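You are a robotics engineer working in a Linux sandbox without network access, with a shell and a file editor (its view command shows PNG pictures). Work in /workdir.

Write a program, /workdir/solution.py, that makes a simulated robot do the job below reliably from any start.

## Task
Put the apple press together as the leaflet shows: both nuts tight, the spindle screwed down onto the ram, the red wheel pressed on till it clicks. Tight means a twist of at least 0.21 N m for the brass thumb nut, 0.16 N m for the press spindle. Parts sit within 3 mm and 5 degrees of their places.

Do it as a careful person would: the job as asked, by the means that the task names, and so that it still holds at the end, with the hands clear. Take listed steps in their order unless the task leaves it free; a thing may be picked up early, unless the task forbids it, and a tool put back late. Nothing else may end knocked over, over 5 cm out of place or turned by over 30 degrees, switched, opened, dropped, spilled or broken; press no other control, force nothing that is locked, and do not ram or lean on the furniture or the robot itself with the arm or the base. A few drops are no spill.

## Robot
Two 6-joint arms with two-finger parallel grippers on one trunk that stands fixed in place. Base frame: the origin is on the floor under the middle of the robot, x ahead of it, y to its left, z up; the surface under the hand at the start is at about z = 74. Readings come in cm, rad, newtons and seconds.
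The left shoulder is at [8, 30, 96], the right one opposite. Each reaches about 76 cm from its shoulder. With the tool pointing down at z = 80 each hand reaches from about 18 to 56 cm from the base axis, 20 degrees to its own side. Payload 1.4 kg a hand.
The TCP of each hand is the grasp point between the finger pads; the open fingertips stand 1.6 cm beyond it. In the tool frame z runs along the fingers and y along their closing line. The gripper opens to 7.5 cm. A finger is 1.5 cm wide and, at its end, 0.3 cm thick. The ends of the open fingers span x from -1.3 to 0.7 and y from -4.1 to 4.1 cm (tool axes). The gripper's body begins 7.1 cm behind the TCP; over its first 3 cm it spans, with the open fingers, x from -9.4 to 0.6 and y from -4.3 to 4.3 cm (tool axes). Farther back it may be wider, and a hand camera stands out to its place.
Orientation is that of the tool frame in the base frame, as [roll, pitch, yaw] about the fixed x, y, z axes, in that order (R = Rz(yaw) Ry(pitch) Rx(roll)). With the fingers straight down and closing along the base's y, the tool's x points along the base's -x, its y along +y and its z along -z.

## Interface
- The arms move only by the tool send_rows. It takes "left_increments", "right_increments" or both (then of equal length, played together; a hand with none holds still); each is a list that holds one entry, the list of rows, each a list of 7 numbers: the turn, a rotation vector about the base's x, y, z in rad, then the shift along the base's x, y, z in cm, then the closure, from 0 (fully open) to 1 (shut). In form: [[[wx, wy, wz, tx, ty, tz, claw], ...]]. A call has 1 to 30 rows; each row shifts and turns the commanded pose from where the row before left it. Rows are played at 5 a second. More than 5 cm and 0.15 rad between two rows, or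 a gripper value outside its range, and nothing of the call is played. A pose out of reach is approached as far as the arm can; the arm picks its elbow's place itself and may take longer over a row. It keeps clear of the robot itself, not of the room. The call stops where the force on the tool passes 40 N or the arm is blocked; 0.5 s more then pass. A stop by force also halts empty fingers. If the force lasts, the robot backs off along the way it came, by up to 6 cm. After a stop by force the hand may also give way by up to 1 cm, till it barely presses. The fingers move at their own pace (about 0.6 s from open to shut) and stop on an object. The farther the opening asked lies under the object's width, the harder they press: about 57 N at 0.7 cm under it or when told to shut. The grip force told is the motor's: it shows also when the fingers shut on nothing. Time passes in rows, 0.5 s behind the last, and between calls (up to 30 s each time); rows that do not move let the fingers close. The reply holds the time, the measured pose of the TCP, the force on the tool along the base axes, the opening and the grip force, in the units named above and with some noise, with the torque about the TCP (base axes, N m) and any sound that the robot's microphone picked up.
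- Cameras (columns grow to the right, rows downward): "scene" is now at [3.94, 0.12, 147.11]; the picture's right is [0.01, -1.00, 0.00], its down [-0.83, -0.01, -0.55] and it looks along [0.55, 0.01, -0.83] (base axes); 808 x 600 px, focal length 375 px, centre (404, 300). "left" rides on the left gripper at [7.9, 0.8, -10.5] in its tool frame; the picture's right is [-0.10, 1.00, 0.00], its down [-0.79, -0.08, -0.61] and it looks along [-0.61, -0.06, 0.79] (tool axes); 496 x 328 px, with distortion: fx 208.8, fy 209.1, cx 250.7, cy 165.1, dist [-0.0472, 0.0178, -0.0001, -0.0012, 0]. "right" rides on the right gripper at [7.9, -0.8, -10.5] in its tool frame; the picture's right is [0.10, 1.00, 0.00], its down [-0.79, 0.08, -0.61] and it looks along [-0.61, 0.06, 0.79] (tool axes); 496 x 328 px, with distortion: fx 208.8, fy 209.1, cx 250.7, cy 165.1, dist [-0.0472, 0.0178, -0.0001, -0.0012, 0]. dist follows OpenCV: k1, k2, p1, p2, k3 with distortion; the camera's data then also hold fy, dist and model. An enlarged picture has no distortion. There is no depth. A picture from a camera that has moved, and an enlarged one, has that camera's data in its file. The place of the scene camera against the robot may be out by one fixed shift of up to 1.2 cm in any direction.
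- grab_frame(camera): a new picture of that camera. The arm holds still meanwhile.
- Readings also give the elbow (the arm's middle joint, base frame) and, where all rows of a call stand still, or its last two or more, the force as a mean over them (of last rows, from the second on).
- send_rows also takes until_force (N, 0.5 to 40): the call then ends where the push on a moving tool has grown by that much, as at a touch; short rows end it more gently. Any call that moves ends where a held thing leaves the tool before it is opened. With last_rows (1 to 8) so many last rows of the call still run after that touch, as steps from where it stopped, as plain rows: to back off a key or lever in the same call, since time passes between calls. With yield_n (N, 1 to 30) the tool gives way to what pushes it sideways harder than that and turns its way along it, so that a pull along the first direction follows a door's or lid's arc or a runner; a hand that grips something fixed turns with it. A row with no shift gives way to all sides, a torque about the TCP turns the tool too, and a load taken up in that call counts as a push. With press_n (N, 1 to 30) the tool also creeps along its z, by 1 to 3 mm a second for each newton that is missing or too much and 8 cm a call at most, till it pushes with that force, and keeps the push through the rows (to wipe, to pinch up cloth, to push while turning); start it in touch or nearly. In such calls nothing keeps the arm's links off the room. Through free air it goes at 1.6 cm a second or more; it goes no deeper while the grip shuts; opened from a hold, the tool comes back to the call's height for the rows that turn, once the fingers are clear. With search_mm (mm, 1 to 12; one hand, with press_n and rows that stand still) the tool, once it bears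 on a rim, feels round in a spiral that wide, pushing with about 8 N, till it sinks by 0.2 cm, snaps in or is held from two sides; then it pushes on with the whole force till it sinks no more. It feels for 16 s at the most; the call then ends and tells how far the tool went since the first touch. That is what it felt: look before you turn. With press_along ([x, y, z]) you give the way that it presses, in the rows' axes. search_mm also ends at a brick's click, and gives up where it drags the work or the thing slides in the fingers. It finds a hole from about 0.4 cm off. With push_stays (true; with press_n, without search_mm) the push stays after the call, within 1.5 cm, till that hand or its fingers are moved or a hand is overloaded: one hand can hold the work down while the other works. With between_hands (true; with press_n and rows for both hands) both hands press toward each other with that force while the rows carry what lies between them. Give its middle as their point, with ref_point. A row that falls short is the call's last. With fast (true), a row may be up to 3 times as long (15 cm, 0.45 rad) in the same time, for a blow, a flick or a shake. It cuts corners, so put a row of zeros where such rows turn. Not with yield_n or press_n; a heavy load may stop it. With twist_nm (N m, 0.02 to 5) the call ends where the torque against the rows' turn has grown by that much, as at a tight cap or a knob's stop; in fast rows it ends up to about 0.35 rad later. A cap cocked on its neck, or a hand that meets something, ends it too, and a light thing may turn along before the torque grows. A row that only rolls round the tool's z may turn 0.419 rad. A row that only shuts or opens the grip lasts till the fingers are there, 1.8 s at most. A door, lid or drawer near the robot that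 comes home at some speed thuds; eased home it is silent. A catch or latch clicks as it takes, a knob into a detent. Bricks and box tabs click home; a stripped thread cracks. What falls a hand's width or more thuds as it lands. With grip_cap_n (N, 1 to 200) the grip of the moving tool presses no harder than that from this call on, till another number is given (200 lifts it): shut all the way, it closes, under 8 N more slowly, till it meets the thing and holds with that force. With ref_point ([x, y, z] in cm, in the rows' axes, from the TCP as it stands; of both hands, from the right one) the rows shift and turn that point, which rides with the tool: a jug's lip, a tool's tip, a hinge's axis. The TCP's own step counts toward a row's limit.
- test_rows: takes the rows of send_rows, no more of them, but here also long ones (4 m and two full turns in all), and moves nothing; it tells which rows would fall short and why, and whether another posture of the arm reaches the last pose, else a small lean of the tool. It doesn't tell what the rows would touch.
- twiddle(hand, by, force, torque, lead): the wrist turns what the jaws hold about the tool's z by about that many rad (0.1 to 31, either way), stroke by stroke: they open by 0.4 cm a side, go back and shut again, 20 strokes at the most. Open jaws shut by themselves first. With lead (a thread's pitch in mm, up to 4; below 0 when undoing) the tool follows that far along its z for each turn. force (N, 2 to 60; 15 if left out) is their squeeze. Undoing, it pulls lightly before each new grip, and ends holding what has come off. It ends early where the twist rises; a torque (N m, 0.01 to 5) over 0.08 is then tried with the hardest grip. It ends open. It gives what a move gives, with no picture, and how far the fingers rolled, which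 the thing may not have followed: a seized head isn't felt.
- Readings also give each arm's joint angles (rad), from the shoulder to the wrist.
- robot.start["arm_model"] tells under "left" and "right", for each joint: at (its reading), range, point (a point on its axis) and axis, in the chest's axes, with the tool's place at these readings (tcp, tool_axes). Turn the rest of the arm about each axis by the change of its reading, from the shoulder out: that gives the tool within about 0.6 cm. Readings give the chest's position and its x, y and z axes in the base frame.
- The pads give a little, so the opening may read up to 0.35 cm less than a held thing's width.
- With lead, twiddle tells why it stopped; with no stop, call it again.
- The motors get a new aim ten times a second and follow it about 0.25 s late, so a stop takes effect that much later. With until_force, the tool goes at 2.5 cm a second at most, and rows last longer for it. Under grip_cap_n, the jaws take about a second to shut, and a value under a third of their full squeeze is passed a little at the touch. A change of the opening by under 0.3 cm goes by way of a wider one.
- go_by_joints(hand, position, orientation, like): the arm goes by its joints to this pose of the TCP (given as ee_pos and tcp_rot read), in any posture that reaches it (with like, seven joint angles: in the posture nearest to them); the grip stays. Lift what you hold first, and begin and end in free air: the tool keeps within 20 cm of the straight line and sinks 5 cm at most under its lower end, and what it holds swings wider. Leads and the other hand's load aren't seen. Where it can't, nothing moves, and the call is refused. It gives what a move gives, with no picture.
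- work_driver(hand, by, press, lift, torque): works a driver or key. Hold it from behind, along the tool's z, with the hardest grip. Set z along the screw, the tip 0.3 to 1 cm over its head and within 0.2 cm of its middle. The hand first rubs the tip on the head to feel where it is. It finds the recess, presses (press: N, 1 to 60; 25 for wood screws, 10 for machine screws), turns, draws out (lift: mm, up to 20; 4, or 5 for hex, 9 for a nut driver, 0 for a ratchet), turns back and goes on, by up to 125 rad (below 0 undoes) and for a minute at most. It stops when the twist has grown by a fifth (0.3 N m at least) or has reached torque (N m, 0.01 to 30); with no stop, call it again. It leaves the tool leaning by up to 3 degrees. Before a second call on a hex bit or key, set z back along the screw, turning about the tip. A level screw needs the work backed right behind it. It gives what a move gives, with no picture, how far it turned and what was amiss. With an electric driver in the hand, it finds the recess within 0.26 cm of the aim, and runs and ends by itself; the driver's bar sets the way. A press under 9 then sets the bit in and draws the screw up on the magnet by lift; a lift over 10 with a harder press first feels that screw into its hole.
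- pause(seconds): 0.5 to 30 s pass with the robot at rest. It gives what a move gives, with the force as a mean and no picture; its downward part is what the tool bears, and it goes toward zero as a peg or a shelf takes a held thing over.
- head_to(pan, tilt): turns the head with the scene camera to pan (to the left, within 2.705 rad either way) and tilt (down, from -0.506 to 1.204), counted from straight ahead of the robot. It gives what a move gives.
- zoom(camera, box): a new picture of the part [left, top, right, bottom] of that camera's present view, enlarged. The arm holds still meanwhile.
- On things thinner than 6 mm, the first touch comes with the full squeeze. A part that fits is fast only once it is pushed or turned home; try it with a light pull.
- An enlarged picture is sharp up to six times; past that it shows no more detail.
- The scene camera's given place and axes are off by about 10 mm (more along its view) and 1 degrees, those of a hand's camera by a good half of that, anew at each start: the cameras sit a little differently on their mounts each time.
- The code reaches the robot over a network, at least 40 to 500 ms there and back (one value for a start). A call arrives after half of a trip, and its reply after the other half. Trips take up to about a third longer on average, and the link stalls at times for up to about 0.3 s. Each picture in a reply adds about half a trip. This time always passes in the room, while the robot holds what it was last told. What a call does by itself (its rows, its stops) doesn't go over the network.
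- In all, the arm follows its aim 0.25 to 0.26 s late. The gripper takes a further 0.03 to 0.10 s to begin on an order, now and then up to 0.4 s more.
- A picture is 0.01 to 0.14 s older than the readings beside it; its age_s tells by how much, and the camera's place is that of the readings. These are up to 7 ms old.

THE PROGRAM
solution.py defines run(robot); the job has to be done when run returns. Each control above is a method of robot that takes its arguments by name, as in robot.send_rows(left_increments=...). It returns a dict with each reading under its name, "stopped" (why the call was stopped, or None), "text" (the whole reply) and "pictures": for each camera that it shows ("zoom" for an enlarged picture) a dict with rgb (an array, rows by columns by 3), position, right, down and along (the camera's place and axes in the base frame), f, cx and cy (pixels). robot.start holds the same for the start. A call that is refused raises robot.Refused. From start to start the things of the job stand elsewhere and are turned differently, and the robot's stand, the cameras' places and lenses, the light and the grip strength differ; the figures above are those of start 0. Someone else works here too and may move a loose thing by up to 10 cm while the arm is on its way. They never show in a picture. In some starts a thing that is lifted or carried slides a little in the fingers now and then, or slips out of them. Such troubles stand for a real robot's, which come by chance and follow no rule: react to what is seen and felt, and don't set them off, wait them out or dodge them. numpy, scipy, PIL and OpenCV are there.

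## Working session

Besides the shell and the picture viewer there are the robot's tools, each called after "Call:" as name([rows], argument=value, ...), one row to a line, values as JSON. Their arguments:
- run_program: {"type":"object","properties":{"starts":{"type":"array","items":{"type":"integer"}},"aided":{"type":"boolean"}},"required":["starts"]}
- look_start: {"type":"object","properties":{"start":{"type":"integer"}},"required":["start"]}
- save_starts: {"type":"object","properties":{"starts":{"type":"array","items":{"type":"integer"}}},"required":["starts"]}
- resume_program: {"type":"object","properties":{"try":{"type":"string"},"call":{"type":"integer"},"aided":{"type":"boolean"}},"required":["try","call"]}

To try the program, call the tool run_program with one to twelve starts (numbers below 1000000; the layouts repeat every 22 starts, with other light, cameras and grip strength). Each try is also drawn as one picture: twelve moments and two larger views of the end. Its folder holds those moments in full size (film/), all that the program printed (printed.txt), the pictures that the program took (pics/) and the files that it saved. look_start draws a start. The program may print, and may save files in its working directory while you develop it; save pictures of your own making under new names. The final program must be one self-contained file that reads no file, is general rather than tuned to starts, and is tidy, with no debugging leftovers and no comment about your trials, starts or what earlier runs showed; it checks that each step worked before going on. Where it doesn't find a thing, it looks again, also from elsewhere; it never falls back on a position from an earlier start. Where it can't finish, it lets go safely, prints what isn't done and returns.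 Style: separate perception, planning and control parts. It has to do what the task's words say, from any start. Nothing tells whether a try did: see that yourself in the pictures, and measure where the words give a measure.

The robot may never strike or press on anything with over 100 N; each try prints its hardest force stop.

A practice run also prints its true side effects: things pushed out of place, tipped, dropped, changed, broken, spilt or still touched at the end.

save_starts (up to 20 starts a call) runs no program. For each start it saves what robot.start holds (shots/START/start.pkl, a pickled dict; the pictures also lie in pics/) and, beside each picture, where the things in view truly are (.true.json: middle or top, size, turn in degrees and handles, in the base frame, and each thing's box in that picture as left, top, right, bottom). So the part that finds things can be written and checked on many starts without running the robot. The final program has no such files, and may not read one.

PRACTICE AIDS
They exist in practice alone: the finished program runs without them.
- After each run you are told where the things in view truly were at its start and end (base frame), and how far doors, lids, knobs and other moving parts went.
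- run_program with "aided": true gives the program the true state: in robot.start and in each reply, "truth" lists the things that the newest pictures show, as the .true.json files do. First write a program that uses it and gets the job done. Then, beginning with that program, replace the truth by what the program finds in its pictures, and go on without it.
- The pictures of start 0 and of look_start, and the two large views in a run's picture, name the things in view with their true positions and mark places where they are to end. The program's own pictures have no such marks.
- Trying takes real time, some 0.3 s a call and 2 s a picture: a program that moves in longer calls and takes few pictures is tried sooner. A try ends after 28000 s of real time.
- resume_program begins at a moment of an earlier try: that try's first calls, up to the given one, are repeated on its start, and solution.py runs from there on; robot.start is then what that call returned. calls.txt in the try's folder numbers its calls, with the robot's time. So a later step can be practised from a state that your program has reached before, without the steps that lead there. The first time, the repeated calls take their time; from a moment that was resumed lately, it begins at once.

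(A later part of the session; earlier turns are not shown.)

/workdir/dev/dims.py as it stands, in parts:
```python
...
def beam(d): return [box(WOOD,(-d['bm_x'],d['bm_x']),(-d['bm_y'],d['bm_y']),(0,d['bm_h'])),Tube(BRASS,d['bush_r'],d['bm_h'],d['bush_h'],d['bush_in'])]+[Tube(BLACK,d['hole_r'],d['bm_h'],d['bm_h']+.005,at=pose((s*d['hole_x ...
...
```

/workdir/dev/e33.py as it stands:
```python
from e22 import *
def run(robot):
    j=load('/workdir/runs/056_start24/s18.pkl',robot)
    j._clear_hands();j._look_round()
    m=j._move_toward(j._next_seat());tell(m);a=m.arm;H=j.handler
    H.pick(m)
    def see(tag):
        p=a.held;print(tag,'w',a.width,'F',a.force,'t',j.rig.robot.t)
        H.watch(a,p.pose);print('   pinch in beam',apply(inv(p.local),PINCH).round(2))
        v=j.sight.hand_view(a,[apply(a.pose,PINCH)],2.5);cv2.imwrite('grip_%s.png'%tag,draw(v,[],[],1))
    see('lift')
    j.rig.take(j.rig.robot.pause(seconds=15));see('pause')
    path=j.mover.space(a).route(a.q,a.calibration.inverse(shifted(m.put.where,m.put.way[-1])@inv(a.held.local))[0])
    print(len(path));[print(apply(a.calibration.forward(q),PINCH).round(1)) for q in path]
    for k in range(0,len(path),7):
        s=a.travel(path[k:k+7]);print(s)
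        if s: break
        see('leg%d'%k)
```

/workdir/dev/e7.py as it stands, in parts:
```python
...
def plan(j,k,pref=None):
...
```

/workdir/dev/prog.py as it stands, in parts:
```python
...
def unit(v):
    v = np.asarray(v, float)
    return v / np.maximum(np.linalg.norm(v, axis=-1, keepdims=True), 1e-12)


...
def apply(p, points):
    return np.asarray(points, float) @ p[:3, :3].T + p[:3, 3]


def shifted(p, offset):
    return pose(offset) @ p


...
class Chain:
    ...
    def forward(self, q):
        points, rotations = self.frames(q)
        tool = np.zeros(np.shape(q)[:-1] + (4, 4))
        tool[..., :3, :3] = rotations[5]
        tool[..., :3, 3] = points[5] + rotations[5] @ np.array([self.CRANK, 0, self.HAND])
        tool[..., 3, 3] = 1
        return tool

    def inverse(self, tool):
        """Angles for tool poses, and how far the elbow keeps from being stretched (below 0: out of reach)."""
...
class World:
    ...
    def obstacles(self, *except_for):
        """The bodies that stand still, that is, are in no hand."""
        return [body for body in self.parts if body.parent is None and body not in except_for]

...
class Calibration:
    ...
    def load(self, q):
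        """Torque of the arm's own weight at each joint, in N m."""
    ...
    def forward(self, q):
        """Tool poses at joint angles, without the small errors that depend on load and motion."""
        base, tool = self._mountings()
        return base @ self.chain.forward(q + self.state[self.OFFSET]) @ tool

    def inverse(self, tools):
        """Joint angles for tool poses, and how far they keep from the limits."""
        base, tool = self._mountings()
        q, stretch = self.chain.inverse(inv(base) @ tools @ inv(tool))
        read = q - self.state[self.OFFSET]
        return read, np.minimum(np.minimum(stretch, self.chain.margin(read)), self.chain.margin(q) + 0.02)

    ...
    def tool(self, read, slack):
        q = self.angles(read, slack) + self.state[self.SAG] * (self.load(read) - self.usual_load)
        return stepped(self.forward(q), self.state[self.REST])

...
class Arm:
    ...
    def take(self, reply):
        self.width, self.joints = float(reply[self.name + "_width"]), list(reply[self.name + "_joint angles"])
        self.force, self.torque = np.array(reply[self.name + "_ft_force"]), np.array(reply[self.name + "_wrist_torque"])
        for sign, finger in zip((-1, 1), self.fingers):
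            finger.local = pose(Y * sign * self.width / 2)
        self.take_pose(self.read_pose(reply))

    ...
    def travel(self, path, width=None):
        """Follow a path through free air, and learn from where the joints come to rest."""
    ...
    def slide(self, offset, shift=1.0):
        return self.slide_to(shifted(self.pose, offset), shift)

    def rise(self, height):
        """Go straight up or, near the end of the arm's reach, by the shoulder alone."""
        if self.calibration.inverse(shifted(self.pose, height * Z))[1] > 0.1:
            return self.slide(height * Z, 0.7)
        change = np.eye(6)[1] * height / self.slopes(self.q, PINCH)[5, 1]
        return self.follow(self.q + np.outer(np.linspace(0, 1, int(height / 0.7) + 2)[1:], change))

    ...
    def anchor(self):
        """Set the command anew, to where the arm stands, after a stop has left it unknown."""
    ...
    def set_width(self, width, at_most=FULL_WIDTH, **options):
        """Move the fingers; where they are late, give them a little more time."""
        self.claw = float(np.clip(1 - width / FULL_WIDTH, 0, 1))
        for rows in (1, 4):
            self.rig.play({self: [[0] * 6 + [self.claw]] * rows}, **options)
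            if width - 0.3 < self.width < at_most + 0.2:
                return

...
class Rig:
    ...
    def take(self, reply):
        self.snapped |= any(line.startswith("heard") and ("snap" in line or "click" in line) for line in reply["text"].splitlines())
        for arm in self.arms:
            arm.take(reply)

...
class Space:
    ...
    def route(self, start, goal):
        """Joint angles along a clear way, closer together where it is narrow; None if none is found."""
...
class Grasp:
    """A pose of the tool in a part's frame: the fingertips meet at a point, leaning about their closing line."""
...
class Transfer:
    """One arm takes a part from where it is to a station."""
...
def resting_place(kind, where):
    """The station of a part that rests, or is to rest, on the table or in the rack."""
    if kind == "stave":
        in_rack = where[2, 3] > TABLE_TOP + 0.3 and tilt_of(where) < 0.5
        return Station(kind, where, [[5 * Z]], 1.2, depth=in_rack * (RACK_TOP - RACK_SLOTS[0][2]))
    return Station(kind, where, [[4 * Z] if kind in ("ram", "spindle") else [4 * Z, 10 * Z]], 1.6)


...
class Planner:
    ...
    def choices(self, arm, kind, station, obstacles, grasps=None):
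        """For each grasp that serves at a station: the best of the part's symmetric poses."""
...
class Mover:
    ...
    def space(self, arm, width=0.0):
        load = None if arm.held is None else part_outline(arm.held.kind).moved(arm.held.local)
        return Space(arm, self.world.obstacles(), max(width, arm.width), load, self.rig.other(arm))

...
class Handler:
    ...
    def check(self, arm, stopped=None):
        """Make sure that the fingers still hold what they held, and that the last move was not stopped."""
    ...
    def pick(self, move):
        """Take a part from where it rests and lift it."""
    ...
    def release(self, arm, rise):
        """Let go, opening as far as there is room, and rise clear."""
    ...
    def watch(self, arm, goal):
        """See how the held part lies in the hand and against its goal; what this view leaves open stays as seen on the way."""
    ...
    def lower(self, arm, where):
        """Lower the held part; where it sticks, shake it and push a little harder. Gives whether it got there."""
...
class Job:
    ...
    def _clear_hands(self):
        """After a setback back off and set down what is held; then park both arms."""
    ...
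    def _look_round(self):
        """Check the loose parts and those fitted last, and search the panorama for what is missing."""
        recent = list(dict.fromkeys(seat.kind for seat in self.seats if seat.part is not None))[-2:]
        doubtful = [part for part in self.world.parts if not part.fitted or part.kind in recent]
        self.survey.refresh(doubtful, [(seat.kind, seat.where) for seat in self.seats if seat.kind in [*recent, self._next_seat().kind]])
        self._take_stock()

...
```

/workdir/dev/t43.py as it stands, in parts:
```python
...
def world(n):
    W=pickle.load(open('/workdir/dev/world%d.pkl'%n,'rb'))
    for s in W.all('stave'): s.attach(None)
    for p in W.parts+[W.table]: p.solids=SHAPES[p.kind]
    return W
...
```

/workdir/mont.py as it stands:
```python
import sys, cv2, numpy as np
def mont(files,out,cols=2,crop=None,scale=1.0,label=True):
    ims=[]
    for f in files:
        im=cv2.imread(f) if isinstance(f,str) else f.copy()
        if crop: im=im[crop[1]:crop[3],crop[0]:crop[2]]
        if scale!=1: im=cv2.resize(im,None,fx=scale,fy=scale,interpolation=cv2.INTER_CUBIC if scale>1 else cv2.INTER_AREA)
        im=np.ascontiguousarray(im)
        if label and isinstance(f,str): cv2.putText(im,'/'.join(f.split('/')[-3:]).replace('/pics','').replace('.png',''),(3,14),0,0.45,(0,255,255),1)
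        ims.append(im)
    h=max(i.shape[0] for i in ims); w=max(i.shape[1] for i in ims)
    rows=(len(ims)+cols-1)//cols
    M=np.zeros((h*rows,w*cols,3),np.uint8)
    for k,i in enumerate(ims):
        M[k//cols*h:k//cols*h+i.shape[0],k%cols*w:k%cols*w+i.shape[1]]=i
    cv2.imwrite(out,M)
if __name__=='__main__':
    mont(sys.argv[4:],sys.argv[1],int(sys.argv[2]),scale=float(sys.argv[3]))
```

```bash
cd /workdir; cat runs/057_start24/log.txt | cut -c1-200; ls runs/057_start24/*.png
```

```text
 panorama 0
  there? ram [ 57.9 -15.   80.1] ['0.94/94'] vis 0.49
PLAN beam right w 2.96 lean -40 pinch [0.  0.  3.3] early 0 -0.1/-0.0 from [ 48.4 -54.1  74. ] to [ 57.8 -15.1  91.5] seat
   reach 0 turn [-0.4 -0.1 -0.2] shift [ 0.01 -0.21  0.33] F [-0.8 -0.7  0.3] w 4.59
 fix 0 r ok block 0.92/127 beam 0.99/479 | hand turn [-0.1  0.   0. ] shift [-0.05  0.05  0.01] | turn [ 0. -0.  0.] shift [-0.  0.  0.] 0.2s
   reach 1 turn [-0.1 -0.1 -0.2] shift [ 0.01 -0.01  0.13] F [ 2.3 -0.7  2.3] w 4.59
 fix 2 r ok block 0.91/160 beam 0.98/524 | hand turn [-0.1  0.1 -0. ] shift [0.03 0.06 0.05] | turn [ 0.  0. -0.] shift [ 0. -0. -0.] 0.2s
   reach 0 turn [-0.  -0.2 -0.2] shift [-0.02 -0.07  0.08] F [ 2.3 -0.7  2.3] w 4.59
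   reach 5 turn [ 0.3  0.5 -0.1] shift [-0.26  0.13 -0.22] F [1.3 0.4 3.5] w 4.58
   closed 2.91 2.96
lift w 2.91 F [ 6.2 -1.1 -5.2] t 1018.5
 fix 4 r ok block 0.89/153 beam 0.88/388 | hand turn [0.  0.1 0.2] shift [ 0.01  0.08 -0.1 ] | turn [0.1 0.5 0.1] shift [ 0.   -0.02  0.05] 0.2s
   pinch in beam [ 0.01 -0.05  3.51]
pause w 2.91 F [ 0.9 -0.8 -3.8] t 1034.7
 fix 6 r ok block 0.91/150 beam 0.88/388 | hand turn [ 0. -0.  0.] shift [-0.   -0.01  0.02] | turn [0.2 0.  0.1] shift [ 0.   -0.02 -0.  ] 0.2s
   pinch in beam [ 0.01 -0.06  3.51]
17
[ 50.3 -52.6  82.8]
[ 51.9 -50.7  84.5]
[ 53.3 -48.7  86.1]
[ 54.6 -46.6  87.8]
[ 56.7 -42.2  91.3]
[ 58.2 -37.6  94.9]
[ 58.6 -35.3  96.8]
[ 58.9 -32.9  98.6]
[ 59.  -30.5 100.5]
[ 58.9 -28.2 102.4]
[ 58.7 -25.8 104.3]
[ 58.3 -23.5 106.2]
[ 56.9 -19.  110. ]
[ 55.8 -15.8 111.9]
[ 56.7 -15.5 108.3]
[ 57.5 -15.2 104.5]
[ 57.8 -15.1 101.7]
None
leg0 w 2.91 F [ 6.5  1.1 -2.4] t 1037.8
 fix 8 r ok press 0.93/212 beam 0.95/593 | hand turn [-0.   0.1  0.1] shift [-0.07  0.07 -0.07] | turn [ 0.2 -0.3  0.1] shift [ 0.01 -0.02 -0.01] 0.2s
   pinch in beam [ 0.01 -0.08  3.51]
None
leg7 w 2.91 F [7.9 3.6 1.5] t 1040.7
 fix 10 r ok press 0.98/40 beam 0.93/614 | hand turn [-0.   0.1  0.1] shift [-0.05  0.09 -0.04] | turn [0.2 0.1 0.1] shift [-0.   -0.    0.01] 0.2s
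   pinch in beam [-0.   -0.07  3.51]
   ## stopped stopped in row 4 (right hand): the held thing left the tool; the commanded pose is now the measured one
stopped in row 4 (right hand): the held thing left the tool; the commanded pose is now the measured one
runs/057_start24/film.png
runs/057_start24/grip_leg0.png
runs/057_start24/grip_leg7.png
runs/057_start24/grip_lift.png
runs/057_start24/grip_pause.png
```

```bash
cd /workdir; python3 - <<'E'
s=open('dev/e33.py').read()
s=s[:s.index("    j.rig.take(j.rig.robot.pause")]+'''    path=j.mover.space(a).route(a.q,a.calibration.inverse(shifted(m.put.where,m.put.way[-1])@inv(a.held.local))[0])
    print(a.travel(path[:14]));see('top')
    fine=np.linspace(path[13],path[-1],13)[1:]
    for k in range(0,12,2):
        s=a.travel(list(fine[k:k+2]));print(s,apply(a.pose,PINCH),a.width,a.force)
        if s: return
    see('low')
    for rep in range(2):
        print(a.travel(path[:12:-1]),a.width);s=a.travel(path[14:]);print(s,apply(a.pose,PINCH),a.width,a.force)
        if s: return
        see('rep')
'''
open('dev/e33.py','w').write(s)
E
```

```text
(no output)
```

Call:
resume_program(try="056_start24", call=635)

```text
start 24: the program crashed; ended at 1025 s after 28 calls; force stops 0; side effects: press beam is still touched; picture: runs/058_start24/film.png
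truly, at the start (base frame, cm): oak stave middle [39.3, 18.3, 79.6], turned -90.0 degrees; oak stave middle [39.3, 14.1, 79.6], turned -90.0 degrees; oak stave middle [39.3, 9.9, 79.6], turned -90.0 degrees; oak stave middle [39.3, 5.7, 79.6], turned -90.0 degrees; oak stave middle [44.5, 18.3, 79.6], turned -90.0 degrees; oak stave middle [44.5, 14.1, 79.6], turned -90.0 degrees; oak stave middle [44.5, 9.9, 79.6], turned -90.0 degrees; oak stave middle [44.5, 5.7, 79.6], turned -90.0 degrees; oak stave middle [49.7, 18.3, 79.6], turned -90.0 degrees; oak stave middle [49.7, 14.1, 79.6], turned -90.0 degrees; oak stave middle [49.7, 9.9, 79.6], turned -90.0 degrees; oak stave middle [49.7, 5.7, 79.6], turned -90.0 degrees; black hoop middle [64.1, 26.5, 74.8], turned 79.0 degrees; flanged hoop middle [62.9, -40.4, 74.8], turned -93.0 degrees; pressing ram middle [47.4, -34.7, 78.9], turned -91.0 degrees; cross beam middle [47.9, -54.0, 75.6], turned -2.0 degrees
truly, at the end (base frame, cm): oak stave middle [57.0, -20.6, 83.0], turned 180.0 degrees; oak stave middle [59.8, -19.8, 83.0], turned -150.0 degrees; oak stave middle [61.9, -17.8, 83.0], turned -120.0 degrees; oak stave middle [62.6, -15.0, 83.0], turned -90.0 degrees; oak stave middle [51.5, -15.0, 83.0], turned -90.0 degrees; oak stave middle [52.2, -12.2, 83.0], turned -120.0 degrees; oak stave middle [54.3, -19.8, 83.0], turned 149.0 degrees; oak stave middle [59.8, -10.1, 83.0], turned -30.0 degrees; oak stave middle [52.2, -17.8, 83.0], turned -60.0 degrees; oak stave middle [54.2, -10.2, 83.0], turned -151.0 degrees; oak stave middle [57.0, -9.4, 83.0], turned -178.0 degrees; oak stave middle [61.9, -12.2, 83.0], turned -61.0 degrees; black hoop middle [57.1, -14.9, 80.8], turned 180.0 degrees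; flanged hoop middle [57.3, -14.9, 87.5], turned 180.0 degrees; pressing ram middle [57.3, -14.9, 84.9], turned -52.0 degrees; cross beam middle [56.7, -14.8, 99.7], turned 90.0 degrees
Traceback (most recent call last):
  File "/workdir/dev/e33.py", line 14, in run
    fine=np.linspace(path[13],path[-1],13)[1:]
                     ~~~~^^^^
IndexError: list index out of range
```

```bash
cd /workdir; tail -n +10 runs/058_start24/log.txt | cut -c1-200
```

```text
   closed 2.91 2.96
lift w 2.91 F [ 1.5 -0.4 -4.3] t 1018.8
 fix 4 r ok block 0.90/153 beam 0.88/392 | hand turn [0.  0.1 0.2] shift [ 0.05  0.12 -0.1 ] | turn [0.2 0.6 0.2] shift [ 0.01 -0.02  0.06] 0.2s
   pinch in beam [ 0.02 -0.02  3.51]
None
top w 2.91 F [-11.1  -4.1  -7.6] t 1024.5
 fix 6 r ok press 0.97/378 beam 0.90/575 | hand turn [-0.1  0.   0. ] shift [-0.02  0.01 -0.01] | turn [ 0.3 -0.1  0.2] shift [ 0.01 -0.02 -0.01] 0.4s
   pinch in beam [ 0.01 -0.04  3.51]
```

```bash
cd /workdir; python3 - <<'E'
s=open('dev/e33.py').read()
s=s[:s.index("    print(a.travel(path[:14]))")]+'''    print(a.travel(path));see('arrived')
    goal=path[-1];top=goal-np.array([0,11/50,0,0,0,0]);print(apply(a.calibration.forward(top),PINCH))
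    for n in (12,12,6,3,3):
        print(n,'up',a.travel(list(np.linspace(goal,top,9)[1:])),a.width)
        s=a.travel(list(np.linspace(top,goal,n+1)[1:]));print(n,'down',s,apply(a.pose,PINCH),a.width,a.force,j.rig.robot.t)
        if s: return
    see('end')
'''
open('dev/e33.py','w').write(s)
E
```

```text
(no output)
```

Call:
resume_program(try="056_start24", call=635)

```text
start 24: the program crashed; ended at 1019 s after 21 calls; force stops 0; side effects: none; picture: runs/059_start24/film.png
truly, at the start (base frame, cm): oak stave middle [39.3, 18.3, 79.6], turned -90.0 degrees; oak stave middle [39.3, 14.1, 79.6], turned -90.0 degrees; oak stave middle [39.3, 9.9, 79.6], turned -90.0 degrees; oak stave middle [39.3, 5.7, 79.6], turned -90.0 degrees; oak stave middle [44.5, 18.3, 79.6], turned -90.0 degrees; oak stave middle [44.5, 14.1, 79.6], turned -90.0 degrees; oak stave middle [44.5, 9.9, 79.6], turned -90.0 degrees; oak stave middle [44.5, 5.7, 79.6], turned -90.0 degrees; oak stave middle [49.7, 18.3, 79.6], turned -90.0 degrees; oak stave middle [49.7, 14.1, 79.6], turned -90.0 degrees; oak stave middle [49.7, 9.9, 79.6], turned -90.0 degrees; oak stave middle [49.7, 5.7, 79.6], turned -90.0 degrees; black hoop middle [64.1, 26.5, 74.8], turned 79.0 degrees; flanged hoop middle [62.9, -40.4, 74.8], turned -93.0 degrees; pressing ram middle [47.4, -34.7, 78.9], turned -91.0 degrees; cross beam middle [47.9, -54.0, 75.6], turned -2.0 degrees
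truly, at the end (base frame, cm): oak stave middle [57.0, -20.6, 83.0], turned 180.0 degrees; oak stave middle [59.8, -19.8, 83.0], turned -150.0 degrees; oak stave middle [61.9, -17.8, 83.0], turned -120.0 degrees; oak stave middle [62.6, -15.0, 83.0], turned -90.0 degrees; oak stave middle [51.5, -15.0, 83.0], turned -90.0 degrees; oak stave middle [52.2, -12.2, 83.0], turned -120.0 degrees; oak stave middle [54.3, -19.8, 83.0], turned 149.0 degrees; oak stave middle [59.8, -10.1, 83.0], turned -30.0 degrees; oak stave middle [52.2, -17.8, 83.0], turned -60.0 degrees; oak stave middle [54.2, -10.2, 83.0], turned -151.0 degrees; oak stave middle [57.0, -9.4, 83.0], turned -178.0 degrees; oak stave middle [61.9, -12.2, 83.0], turned -61.0 degrees; black hoop middle [57.1, -14.9, 80.8], turned 180.0 degrees; flanged hoop middle [57.3, -14.9, 87.5], turned 180.0 degrees; pressing ram middle [57.3, -14.9, 84.9], turned -52.0 degrees; cross beam middle [48.0, -54.1, 75.6], turned -2.0 degrees
Traceback (most recent call last):
  File "/workdir/dev/e33.py", line 6, in run
    H.pick(m)
    ~~~~~~^^^
  File "/workdir/dev/prog.py", line 2492, in pick
    self.check(arm, arm.slide(way[0], 0.7))
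    ~~~~~~~~~~^^^^^^^^^^^^^^^^^^^^^^^^^^^^^
  File "/workdir/dev/prog.py", line 2444, in check
    raise Setback(f"the {part.kind} slipped out of the fingers")
prog.Setback: the beam slipped out of the fingers
```

```bash
cd /workdir; tail -n +10 runs/059_start24/log.txt | cut -c1-200
```

```text
   closed 2.91 2.96
!! SETBACK ('the beam slipped out of the fingers',) ['<module>', 'run', 'pick', 'check']
```

```bash
cd /workdir; head -10 runs/059_start24/log.txt | cut -c1-200; tail -8 runs/059_start24/calls.txt; cd runs; python3 ../mont.py ../v/a.png 4 1 057_start24/grip_lift.png 057_start24/grip_leg7.png 058_start24/grip_lift.png 059_start24/ov_002.jpg
```

```text
 panorama 0
  there? ram [ 57.9 -15.   80.1] ['0.97/94'] vis 0.49
PLAN beam right w 2.96 lean -40 pinch [0.  0.  3.3] early 0 -0.1/-0.0 from [ 48.4 -54.1  74. ] to [ 57.8 -15.1  91.5] seat
   reach 0 turn [-0.2 -0.3 -0.3] shift [ 0.04 -0.28  0.44] F [-4.8  0.1 -0.7] w 4.59
 fix 0 r ok block 0.92/127 beam 0.99/478 | hand turn [-0.1 -0.   0.1] shift [-0.02  0.07  0.03] | turn [ 0. -0.  0.] shift [-0.  0.  0.] 0.2s
   reach 1 turn [-0.1 -0.3  0. ] shift [-0.    0.07  0.16] F [ 1.2 -0.5  3.1] w 4.59
 fix 2 r ok block 0.91/160 beam 0.99/530 | hand turn [-0.1  0.1 -0.1] shift [0.03 0.03 0.05] | turn [ 0.  0. -0.] shift [ 0.01 -0.   -0.  ] 0.2s
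   reach 0 turn [-0.  -0.3  0.1] shift [-0.02  0.05  0.1 ] F [ 1.2 -0.5  3.1] w 4.59
   reach 5 turn [-0.   0.1 -0.1] shift [-0.16 -0.01 -0.22] F [ 1.3 -0.7  3.2] w 4.58
   closed 2.91 2.96
649 1001.9 s zoom
650 1004.0 s send_rows
651 1006.8 s send_rows
652 1009.6 s send_rows
653 1012.4 s send_rows
654 1015.2 s send_rows
655 1016.7 s send_rows
656 1018.5 s send_rows
```

Call:
resume_program(try="056_start24", call=635)

```text
start 24: the program ran to its end; ended at 1047 s after 41 calls; force stops 0; side effects: press beam is still touched; picture: runs/060_start24/film.png
truly, at the start (base frame, cm): oak stave middle [39.3, 18.3, 79.6], turned -90.0 degrees; oak stave middle [39.3, 14.1, 79.6], turned -90.0 degrees; oak stave middle [39.3, 9.9, 79.6], turned -90.0 degrees; oak stave middle [39.3, 5.7, 79.6], turned -90.0 degrees; oak stave middle [44.5, 18.3, 79.6], turned -90.0 degrees; oak stave middle [44.5, 14.1, 79.6], turned -90.0 degrees; oak stave middle [44.5, 9.9, 79.6], turned -90.0 degrees; oak stave middle [44.5, 5.7, 79.6], turned -90.0 degrees; oak stave middle [49.7, 18.3, 79.6], turned -90.0 degrees; oak stave middle [49.7, 14.1, 79.6], turned -90.0 degrees; oak stave middle [49.7, 9.9, 79.6], turned -90.0 degrees; oak stave middle [49.7, 5.7, 79.6], turned -90.0 degrees; black hoop middle [64.1, 26.5, 74.8], turned 79.0 degrees; flanged hoop middle [62.9, -40.4, 74.8], turned -93.0 degrees; pressing ram middle [47.4, -34.7, 78.9], turned -91.0 degrees; cross beam middle [47.9, -54.0, 75.6], turned -2.0 degrees
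truly, at the end (base frame, cm): oak stave middle [57.0, -20.6, 83.0], turned 180.0 degrees; oak stave middle [59.8, -19.8, 83.0], turned -150.0 degrees; oak stave middle [61.9, -17.8, 83.0], turned -120.0 degrees; oak stave middle [62.6, -15.0, 83.0], turned -90.0 degrees; oak stave middle [51.5, -15.0, 83.0], turned -90.0 degrees; oak stave middle [52.2, -12.2, 83.0], turned -120.0 degrees; oak stave middle [54.3, -19.8, 83.0], turned 149.0 degrees; oak stave middle [59.8, -10.1, 83.0], turned -30.0 degrees; oak stave middle [52.2, -17.8, 83.0], turned -60.0 degrees; oak stave middle [54.2, -10.2, 83.0], turned -151.0 degrees; oak stave middle [57.0, -9.4, 83.0], turned -178.0 degrees; oak stave middle [61.9, -12.2, 83.0], turned -61.0 degrees; black hoop middle [57.1, -14.9, 80.8], turned 180.0 degrees; flanged hoop middle [57.3, -14.9, 87.5], turned 180.0 degrees; pressing ram middle [57.3, -14.9, 84.9], turned -52.0 degrees; cross beam middle [57.0, -14.8, 99.7], turned 90.0 degrees
```

```bash
cd /workdir; tail -n +9 runs/060_start24/log.txt | cut -c1-200
```

```text
   reach 5 turn [ 0.1  0.1 -0.1] shift [-0.09  0.03 -0.21] F [ 0.4 -0.8  3.7] w 4.59
   closed 2.91 2.96
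lift w 2.91 F [ 2.7  0.1 -4.8] t 1018.1
 fix 4 r ok block 0.89/155 beam 0.88/392 | hand turn [0.1 0.  0.2] shift [ 0.02  0.1  -0.06] | turn [0.2 0.6 0.1] shift [ 0.06 -0.02  0.02] 0.2s
   pinch in beam [ 0.01 -0.02  3.51]
None
arrived w 2.91 F [4.6 1.1 2.1] t 1023.9
 fix 6 r ok press 0.97/346 beam 0.89/568 | hand turn [-0.  -0.1 -0.1] shift [-0.   -0.02 -0.04] | turn [ 0.2 -0.1  0.1] shift [ 0.01 -0.01 -0.01] 0.4s
   pinch in beam [ 0.   -0.04  3.51]
[ 55.43 -15.87 112.8 ]
12 up None 2.91
12 down None [ 57.65 -14.99 101.76] 2.91 [1.9 1.4 0.6] 1029.9
12 up None 2.91
12 down None [ 57.51 -15.08 100.89] 2.91 [-6.6 -2.5 -3.8] 1035.1
6 up None 2.91
6 down None [ 57.55 -14.95 101.12] 2.91 [ 0.2 -0.9  0.1] 1039.1
3 up None 2.91
3 down None [ 57.55 -14.97 101.1 ] 2.91 [2.4 0.7 1.3] 1042.7
3 up None 2.91
3 down None [ 57.78 -14.9  101.68] 2.91 [3.1 1.1 0.8] 1046.3
end w 2.91 F [3.1 1.1 0.8] t 1046.3
 fix 8 r ok press 0.99/367 beam 0.90/577 | hand turn [-0. -0. -0.] shift [-0.04 -0.01 -0.01] | turn [0.2 0.  0.1] shift [-0.   -0.01 -0.  ] 0.4s
   pinch in beam [ 0.01 -0.04  3.51]
```

View /workdir/v/a.png

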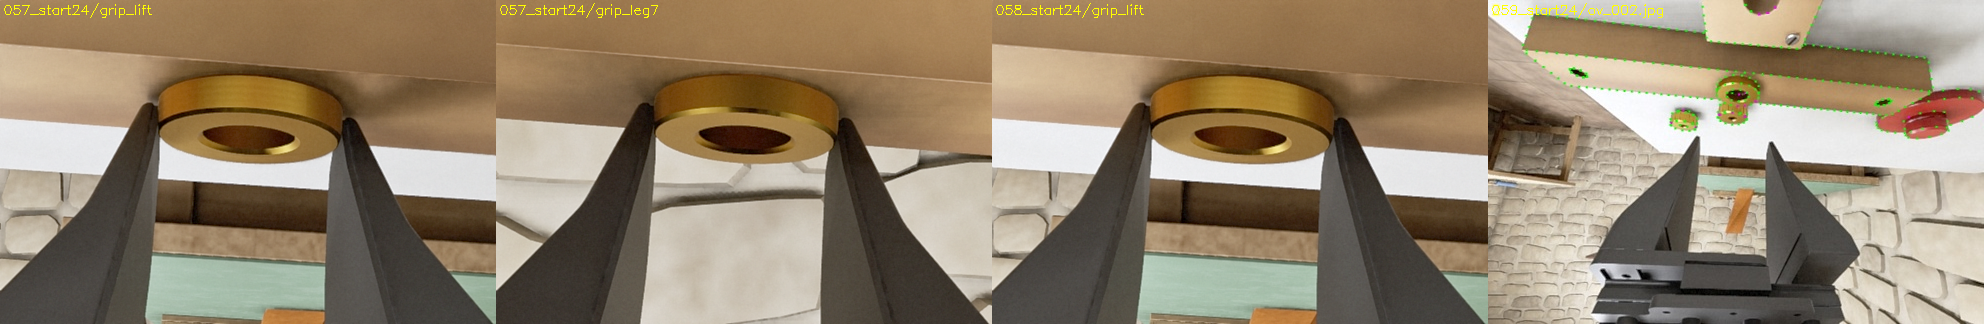

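```bash
cd /workdir; cat > dev/t92.py <<'E'
import glob,re,numpy as np
for f in sorted(glob.glob('runs/04[78]*/log.txt')+glob.glob('runs/056*/log.txt')):
    held=None;out=[]
    for l in open(f):
        if l.startswith('PLAN'): plan=l.split();kind=plan[1];held=None
        elif l.startswith('   closed'): held=kind;out.append([kind[:2],0]);
        elif 'INSPECT' in l or l.startswith('   lowered') or l.startswith('   after dip'): held=None
        elif held and l.startswith(' fix'):
            m=re.findall(r'\[([^\]]*)\]',l)
            if len(m)>=4:
                t=np.array(m[2].split(),float);s=np.array(m[3].split(),float)
                if held=='stave': s=s  # origin at foot
                out[-1][1]=max(out[-1][1],np.linalg.norm(s))
        elif held and ('slipp' in l or 'left the tool' in l) and l.startswith('!!'): out[-1][1]=9;held=None
    print(f[5:16],' '.join('%s%.1f'%(k if k!='st' else '',v) for k,v in out))
E
python3 dev/t92.py; grep -n "left the tool" -B12 runs/0[34]*/log.txt | grep "PLAN\|left the tool" | cut -c1-200
```

```text
047_start1/ 0.2 0.1 0.1 0.1 0.1 0.6 0.1 0.1 0.1 0.1 0.2 0.2 0.1 bl0.4 bl0.2 fl0.2 fl0.1 ra0.0 be0.1 nu0.2 nu0.2 nu0.1 sp0.1 wh0.1
047_start13 0.2 0.1 0.1 0.2 0.1 0.3 0.1 0.1 0.1 0.1 0.4 0.1 0.1 bl0.0 0.2 0.8 fl0.2 ra0.0 ra0.1 ra0.2 ra0.1 ra0.2 ra0.1 ra0.2 ra0.3 ra0.1 ra0.1 ra0.1
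047_start3/ 0.1 0.1 0.1 0.1 0.1 0.2 0.1 0.1 0.1 0.1 0.1 0.1 bl0.1 fl0.1 ra0.0 be0.1 nu0.2 nu0.2 sp0.2 wh0.4
047_start8/ 0.3 0.1 0.1 0.1 0.2 0.3 0.2 0.1 0.1 0.0 1.0 0.1 0.1 0.2 0.2 0.1 bl0.1 fl0.1 fl0.0 ra0.2 be0.2 nu0.1 nu0.1
048_start0/ 0.6 0.1 0.1 0.2 0.2 0.1 0.1 0.1 0.2 0.1 0.3 0.2 0.1 bl0.4 bl0.1 fl0.1 ra0.1 be0.1 nu0.2 nu0.1 sp0.1 wh0.3
048_start13 0.2 0.2 0.1 0.1 0.1 0.1 0.2 0.1 0.2 0.2 0.1 0.1 bl0.1 fl0.1 ra0.1 be9.0 be0.0 nu0.1
048_start4/ 0.2 0.1 0.1 0.1 0.1 0.1 0.1 0.2 0.1 0.2 0.1 0.1 bl0.4 bl0.1 fl0.1 ra0.1 be0.1 nu0.1 nu0.0
048_start8/ 0.3 0.3 0.5 0.2 0.1 0.2 0.3 0.2 0.2 0.1 0.1 0.0 0.2 bl0.1 fl0.1 fl0.1 ra9.0 ra0.1 be0.1 nu0.1 nu9.0 nu9.0
056_start24 0.1 0.2 0.1 0.1 0.1 0.1 0.2 0.1 0.1 0.1 0.2 0.1 bl0.4 bl0.2 fl0.1 fl0.0 ra0.1 be9.0
056_start25 0.2 0.9 0.3 0.2 0.1 0.1 0.4 0.1 0.1 0.1 0.2 0.2 0.1 bl0.2 fl0.1 ra0.0 be0.0 nu0.1 nu0.5 sp0.5 wh0.1
056_start27 0.1 0.1 0.4 0.2 0.2 0.1 0.2 0.1 0.1 0.1 0.1 0.1 bl0.2 bl0.1 fl0.1 ra0.1 be0.0 nu0.1 nu0.2 sp0.0 wh0.1
056_start28 sp0.2 0.4 0.3 nu0.1 0.2 0.1 0.1 0.1 0.2 0.1 0.0 0.2 0.1 0.2 0.2 0.2 bl0.1 fl0.0 ra0.1 be0.0 nu0.1 nu0.1 sp0.1 wh0.0
runs/048_start13/log.txt-344-PLAN beam left w 2.96 lean -48 pinch [0.  0.  3.2] early 0 -0.0/-0.0 from [ 31.8 -27.2  74. ] to [52.3  0.1 91.5] seat
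runs/048_start13/log.txt:352:   ## stopped stopped in row 3 (left hand): the held thing left the tool; the commanded pose is now the measured one
runs/048_start13/log.txt:353:!! SETBACK ('the left arm was stopped: stopped in row 3 (left hand): the held thing left the tool; the commanded pose is now the measured one',) ['place', 'carry', 'go', '
runs/048_start13/log.txt:354:Setback: the left arm was stopped: stopped in row 3 (left hand): the held thing left the tool; the commanded pose is now the measured one
runs/048_start8/log.txt-377-PLAN ram right w 2.96 lean -46 pinch [0.  0.  7.6] early 0 -0.0/-0.1 from [ 53.6 -26.9  74. ] to [60.  -3.7 80. ] seat
runs/048_start8/log.txt:383:   ## stopped stopped in row 6 (right hand): the held thing left the tool; the commanded pose is now the measured one
runs/048_start8/log.txt-521-PLAN nut right w 3.08 lean -16 pinch [0.  0.  1.1] early 0.0 -0.2/-0.2 from [ 57.1 -36.5  74. ] to [ 40. -20.  74.] table
runs/048_start8/log.txt:532:   ## stopped stopped (right hand): the held thing left the tool; the commanded pose is now the measured one
```

```bash
cd /workdir; cat > dev/e33.py <<'E'
from e22 import *
def run(robot):
    j=load('/workdir/runs/056_start24/s18.pkl',robot)
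    j._clear_hands();j._look_round();H=j.handler;a=j.rig.right;P=j.planner
    def bush(lean,fwd,h):
        out=[]
        for az in range(0,180,15):
            g=Grasp((0,0,h),az,-lean,2.96);g.tool=shifted(g.tool,fwd*unit(g.tool[:3,2]*(1,1,0)));out.append(g)
        return out
    V={'old':bush(40,0,3.25),'deep':bush(48,0.6,3.25),'body':[Grasp((0,0,1.2),90,-20,3.6)]}
    for n in range(21):
        name=list(V)[n%3];beam=j.world.one('beam');src=resting_place('beam',beam.pose)
        ch=P.choices(a,'beam',src,j.world.obstacles(beam),V[name])
        if not ch: print('TEST',name,'no choice');continue
        g=max(ch,key=lambda g:ch[g].rating);c=ch[g];c.way=c.way[:1];home=c.where.copy()
        try:
            H.pick(Transfer(a,beam,g,src,c,src,c));T=a.pose
            H.watch(a,beam.pose);p0=apply(inv(beam.local),PINCH)
            for d in ((0,0,3),(0,0,-3),(0,0,3),(0,0,-4),(0,0,4),(0,0,-4)): H.check(a,a.slide(np.array(d,float),1.0))
            H.watch(a,beam.pose);print('TEST',name,'held',p0,apply(inv(beam.local),PINCH),a.width)
            H.lower(a,home);H.release(a,4);beam.local=home
        except Setback as e:
            print('TEST',name,'FAIL',e);a.anchor();a.held=None;beam.parent=None;beam.local=home
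            if beam not in j.world.parts: j.world.parts.append(beam)
            a.set_width(6);a.rise(2)
E
```

```text
(no output)
```

Call:
resume_program(try="056_start24", call=635)

```text
start 24: the program ran to its end; ended at 1162 s after 174 calls; force stops 0; side effects: none; picture: runs/061_start24/film.png
truly, at the start (base frame, cm): oak stave middle [39.3, 18.3, 79.6], turned -90.0 degrees; oak stave middle [39.3, 14.1, 79.6], turned -90.0 degrees; oak stave middle [39.3, 9.9, 79.6], turned -90.0 degrees; oak stave middle [39.3, 5.7, 79.6], turned -90.0 degrees; oak stave middle [44.5, 18.3, 79.6], turned -90.0 degrees; oak stave middle [44.5, 14.1, 79.6], turned -90.0 degrees; oak stave middle [44.5, 9.9, 79.6], turned -90.0 degrees; oak stave middle [44.5, 5.7, 79.6], turned -90.0 degrees; oak stave middle [49.7, 18.3, 79.6], turned -90.0 degrees; oak stave middle [49.7, 14.1, 79.6], turned -90.0 degrees; oak stave middle [49.7, 9.9, 79.6], turned -90.0 degrees; oak stave middle [49.7, 5.7, 79.6], turned -90.0 degrees; black hoop middle [64.1, 26.5, 74.8], turned 79.0 degrees; flanged hoop middle [62.9, -40.4, 74.8], turned -93.0 degrees; pressing ram middle [47.4, -34.7, 78.9], turned -91.0 degrees; cross beam middle [47.9, -54.0, 75.6], turned -2.0 degrees
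truly, at the end (base frame, cm): oak stave middle [57.0, -20.6, 83.0], turned 180.0 degrees; oak stave middle [59.8, -19.8, 83.0], turned -150.0 degrees; oak stave middle [61.9, -17.8, 83.0], turned -120.0 degrees; oak stave middle [62.6, -15.0, 83.0], turned -90.0 degrees; oak stave middle [51.5, -15.0, 83.0], turned -90.0 degrees; oak stave middle [52.2, -12.2, 83.0], turned -120.0 degrees; oak stave middle [54.3, -19.8, 83.0], turned 149.0 degrees; oak stave middle [59.8, -10.1, 83.0], turned -30.0 degrees; oak stave middle [52.2, -17.8, 83.0], turned -60.0 degrees; oak stave middle [54.2, -10.2, 83.0], turned -151.0 degrees; oak stave middle [57.0, -9.4, 83.0], turned -178.0 degrees; oak stave middle [61.9, -12.2, 83.0], turned -61.0 degrees; black hoop middle [57.1, -14.9, 80.8], turned 180.0 degrees; flanged hoop middle [57.3, -14.9, 87.5], turned 180.0 degrees; pressing ram middle [57.3, -14.9, 84.9], turned -52.0 degrees; cross beam middle [49.0, -54.3, 75.6], turned 18.0 degrees
```

```bash
cd /workdir; grep "TEST\|##" runs/061_start24/log.txt | cut -c1-200
```

```text
TEST old held [0.2  0.02 3.63] [0.41 0.07 3.64] 2.91
TEST deep FAIL the fingers did not close on the beam
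TEST body FAIL the beam is not where it was
TEST old FAIL the beam is not where it was
TEST deep FAIL the beam is not where it was
TEST body FAIL the beam is not where it was
TEST old FAIL the beam is not where it was
TEST deep FAIL the beam is not where it was
TEST body FAIL the beam is not where it was
TEST old FAIL the beam is not where it was
TEST deep FAIL the beam is not where it was
TEST body FAIL the beam is not where it was
TEST old FAIL the beam is not where it was
TEST deep FAIL the beam is not where it was
TEST body FAIL the beam is not where it was
TEST old FAIL the beam is not where it was
TEST deep FAIL the beam is not where it was
TEST body FAIL the beam is not where it was
TEST old FAIL the beam is not where it was
TEST deep FAIL the beam is not where it was
TEST body FAIL the beam is not where it was
```

```bash
cd /workdir; sed -n 1,32p runs/061_start24/log.txt | cut -c1-200; cd runs/061_start24; python3 ../../mont.py ../../v/a.png 3 1 ov_002.jpg ov_004.jpg ov_006.jpg ov_008.jpg ov_010.jpg ov_012.jpg
```

```text
 panorama 0
  there? ram [ 57.9 -15.   80.1] ['0.97/94'] vis 0.49
   reach 0 turn [ 0.3 -0.  -0.3] shift [-0.32 -0.27  0.24] F [ 1.  -1.1 -0.8] w 4.59
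 fix 0 r ok block 0.92/241 beam 0.97/615 | hand turn [-0.1 -0.1 -0. ] shift [-0.07 -0.07 -0.01] | turn [-0.  0.  0.] shift [ 0.01 -0.01 -0.01] 0.2s
   reach 1 turn [-0.2 -0.3  0.1] shift [ 0.04 -0.08  0.21] F [-0.8 -0.2  0.5] w 4.59
   reach 1 turn [-0.4 -0.4 -0.2] shift [-0.02  0.01  0.05] F [ 0.3 -1.   3.3] w 4.59
   closed 2.91 2.96
 fix 2 r ok block 0.92/164 beam 0.53/315 | hand turn [0.  0.1 0.1] shift [-0.02  0.02 -0.06] | turn [-1.6  8.4 -1.8] shift [ 0.77  0.02 -0.17] 0.2s
 fix 4 r ok block 0.91/187 beam 0.51/290 | hand turn [ 0.1 -0.1  0. ] shift [ 0.01 -0.03 -0.03] | turn [-1.5  0.  -1.8] shift [ 0.15 -0.   -0.16] 0.2s
TEST old held [0.2  0.02 3.63] [0.41 0.07 3.64] 2.91
   lowered [-0.13  0.23  0.1 ] [0.2  0.03 0.24]
   reach 0 turn [-0.  -0.2  0.2] shift [0.01 0.08 0.07] F [ 2.1 -1.  -1. ] w 4.59
 fix 6 r ok block 0.93/250 beam 0.95/571 | hand turn [-0.1 -0.   0. ] shift [ 0.05  0.03 -0.05] | turn [0.  0.  5.5] shift [ 0.62 -0.16 -0.01] 0.2s
   reach 1 turn [ 0.  -0.   0.2] shift [-0.01  0.05  0.06] F [-1.7  2.6  0.7] w 4.59
   reach 1 turn [0.1 0.1 0. ] shift [ 0.1  -0.01  0.09] F [ 0.4 -0.6  2.8] w 4.59
   closed 3.5 2.96
!! SETBACK ('the fingers did not close on the beam',) ['_run_code', '<module>', 'run', 'pick']
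TEST deep FAIL the fingers did not close on the beam
   reach 0 turn [ 0.2 -0.1 -0.2] shift [-0.01  0.11  0.08] F [ 0.2 -0.6  0.1] w 5.22
 fix 8 r BAD block 0.93/210 beam 0.16/82 | hand turn [0. 0. 0.] shift [0. 0. 0.] | turn [0. 0. 0.] shift [0. 0. 0.] 0.2s
!! SETBACK ('the beam is not where it was',) ['<module>', 'run', 'pick', '_close_in']
TEST body FAIL the beam is not where it was
   reach 0 turn [-0.2 -0.2  0.1] shift [0.08 0.06 0.21] F [-1.3  1.  -0.6] w 4.61
 fix 10 r BAD block 0.90/232 beam 0.18/111 | hand turn [0. 0. 0.] shift [0. 0. 0.] | turn [0. 0. 0.] shift [0. 0. 0.] 0.2s
!! SETBACK ('the beam is not where it was',) ['<module>', 'run', 'pick', '_close_in']
TEST old FAIL the beam is not where it was
   reach 0 turn [-0.  -0.3  0.2] shift [ 0.03 -0.02  0.18] F [-0.5  0.   0.2] w 4.61
 fix 12 r BAD block 0.90/242 beam 0.18/111 | hand turn [0. 0. 0.] shift [0. 0. 0.] | turn [0. 0. 0.] shift [0. 0. 0.] 0.2s
!! SETBACK ('the beam is not where it was',) ['<module>', 'run', 'pick', '_close_in']
TEST deep FAIL the beam is not where it was
   reach 0 turn [ 0.3 -0.1  0.2] shift [-0.08  0.2  -0.11] F [-6.6  2.   0.6] w 5.22
 fix 14 r BAD block 0.90/204 beam 0.17/87 | hand turn [0. 0. 0.] shift [0. 0. 0.] | turn [0. 0. 0.] shift [0. 0. 0.] 0.2s
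```

View /workdir/v/a.png

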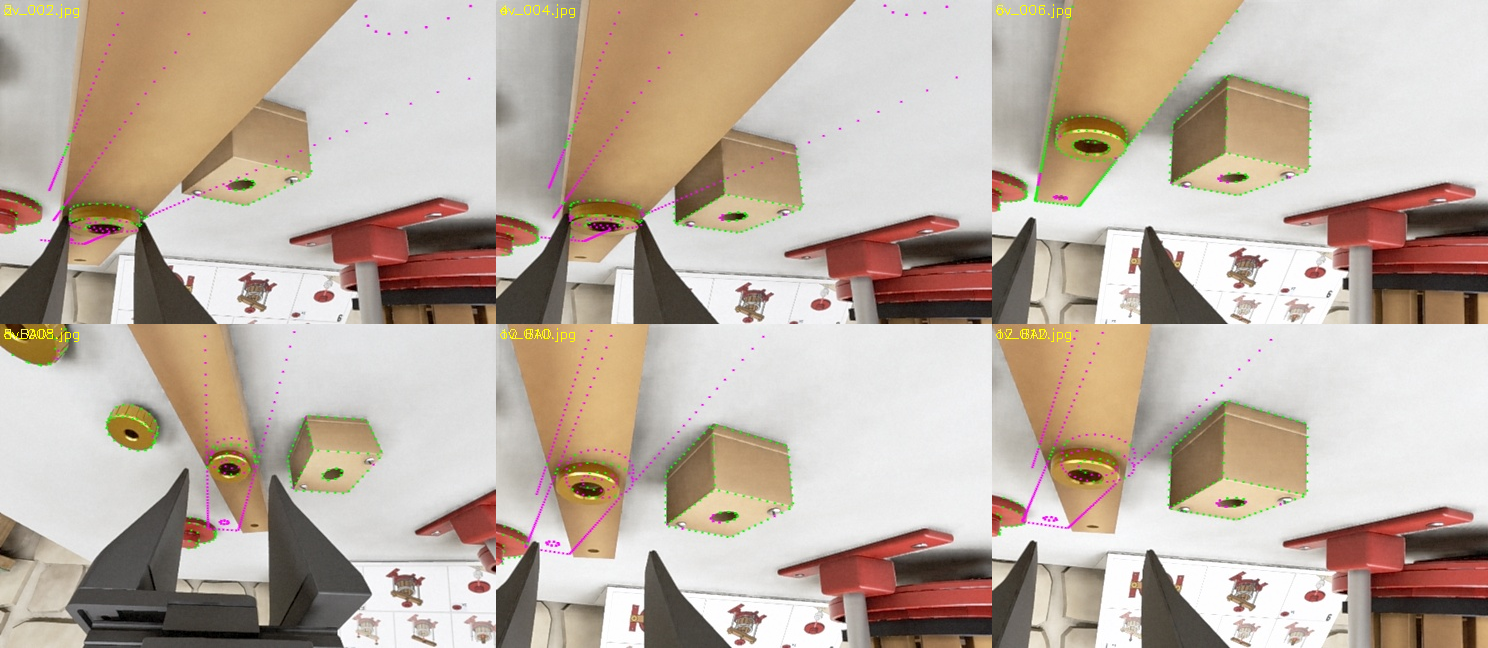

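```bash
cd /workdir; python3 - <<'E'
s=open('dev/e33.py').read()
s=s.replace("range(0,180,15)","(0,15,165)").replace("a.set_width(6);a.rise(2)","a.set_width(6);a.rise(4);j._clear_hands();j._look_round()")
s=s.replace("'held',p0","'held',np.round(g.tool[:3,1],1),p0")
open('dev/e33.py','w').write(s)
E
```

```text
(no output)
```

Call:
resume_program(try="056_start24", call=635)

```text
start 24: the program ran to its end; ended at 1667 s after 506 calls; force stops 0; side effects: none; picture: runs/062_start24/film.png
truly, at the start (base frame, cm): oak stave middle [39.3, 18.3, 79.6], turned -90.0 degrees; oak stave middle [39.3, 14.1, 79.6], turned -90.0 degrees; oak stave middle [39.3, 9.9, 79.6], turned -90.0 degrees; oak stave middle [39.3, 5.7, 79.6], turned -90.0 degrees; oak stave middle [44.5, 18.3, 79.6], turned -90.0 degrees; oak stave middle [44.5, 14.1, 79.6], turned -90.0 degrees; oak stave middle [44.5, 9.9, 79.6], turned -90.0 degrees; oak stave middle [44.5, 5.7, 79.6], turned -90.0 degrees; oak stave middle [49.7, 18.3, 79.6], turned -90.0 degrees; oak stave middle [49.7, 14.1, 79.6], turned -90.0 degrees; oak stave middle [49.7, 9.9, 79.6], turned -90.0 degrees; oak stave middle [49.7, 5.7, 79.6], turned -90.0 degrees; black hoop middle [64.1, 26.5, 74.8], turned 79.0 degrees; flanged hoop middle [62.9, -40.4, 74.8], turned -93.0 degrees; pressing ram middle [47.4, -34.7, 78.9], turned -91.0 degrees; cross beam middle [47.9, -54.0, 75.6], turned -2.0 degrees
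truly, at the end (base frame, cm): oak stave middle [57.0, -20.6, 83.0], turned 180.0 degrees; oak stave middle [59.8, -19.8, 83.0], turned -150.0 degrees; oak stave middle [61.9, -17.8, 83.0], turned -120.0 degrees; oak stave middle [62.6, -15.0, 83.0], turned -90.0 degrees; oak stave middle [51.5, -15.0, 83.0], turned -90.0 degrees; oak stave middle [52.2, -12.2, 83.0], turned -120.0 degrees; oak stave middle [54.3, -19.8, 83.0], turned 149.0 degrees; oak stave middle [59.8, -10.1, 83.0], turned -30.0 degrees; oak stave middle [52.2, -17.8, 83.0], turned -60.0 degrees; oak stave middle [54.2, -10.2, 83.0], turned -151.0 degrees; oak stave middle [57.0, -9.4, 83.0], turned -178.0 degrees; oak stave middle [61.9, -12.2, 83.0], turned -61.0 degrees; black hoop middle [57.1, -14.9, 80.8], turned 180.0 degrees; flanged hoop middle [57.3, -14.9, 87.5], turned 180.0 degrees; pressing ram middle [57.3, -14.9, 84.9], turned -52.0 degrees; cross beam middle [48.2, -54.0, 75.6], turned -2.0 degrees
```

```bash
cd /workdir; grep "TEST\|##" runs/062_start24/log.txt | cut -c1-200
```

```text
TEST old held [1. 0. 0.] [ 0.01 -0.09  3.51] [ 0.02 -0.08  3.51] 2.91
TEST deep held [1.  0.3 0. ] [ 0.2  -0.73  3.5 ] [ 0.21 -0.73  3.51] 2.82
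TEST body held [0. 1. 0.] [ 0.03 -0.01  1.19] [ 0.04 -0.    1.19] 3.58
TEST old held [1. 0. 0.] [-0.03  0.06  3.52] [0.01 0.03 3.52] 2.91
TEST deep held [1.  0.3 0. ] [ 0.2  -0.7   3.52] [ 0.19 -0.7   3.53] 2.82
TEST body held [0. 1. 0.] [-0.05 -0.    1.18] [-0.06 -0.    1.19] 3.58
TEST old held [1. 0. 0.] [ 0.01 -0.17  3.51] [ 0.02 -0.18  3.51] 2.91
TEST deep FAIL the fingers did not close on the beam
TEST body held [0. 1. 0.] [-0.02 -0.01  1.3 ] [-0.01 -0.    1.3 ] 3.58
TEST old held [1. 0. 0.] [ 0.01 -0.07  3.52] [ 0.04 -0.1   3.51] 2.91
TEST deep held [1.  0.3 0. ] [ 0.08 -0.51  3.54] [ 0.17 -0.57  3.52] 2.82
TEST body held [0. 1. 0.] [-0.   -0.    1.37] [ 0.01 -0.    1.36] 3.58
TEST old held [1. 0. 0.] [ 0.01 -0.09  3.51] [ 0.02 -0.1   3.51] 2.91
TEST deep held [1.  0.3 0. ] [ 0.2  -0.74  3.52] [ 0.21 -0.77  3.52] 2.82
TEST body held [0. 1. 0.] [-0.14 -0.    1.34] [-0.13 -0.    1.34] 3.58
TEST old held [1. 0. 0.] [ 0.02 -0.02  3.52] [ 0.01 -0.02  3.51] 2.91
TEST deep held [1.  0.3 0. ] [ 0.22 -0.77  3.51] [ 0.22 -0.77  3.51] 2.82
TEST body held [0. 1. 0.] [ 0.04 -0.    1.28] [ 0.04 -0.    1.28] 3.58
TEST old held [1. 0. 0.] [ 0.02 -0.08  3.52] [ 0.02 -0.08  3.51] 2.91
TEST deep held [1.  0.3 0. ] [ 0.19 -0.68  3.51] [ 0.19 -0.67  3.51] 2.82
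TEST body held [0. 1. 0.] [ 0.02 -0.    1.27] [ 0.03 -0.01  1.26] 3.58
```

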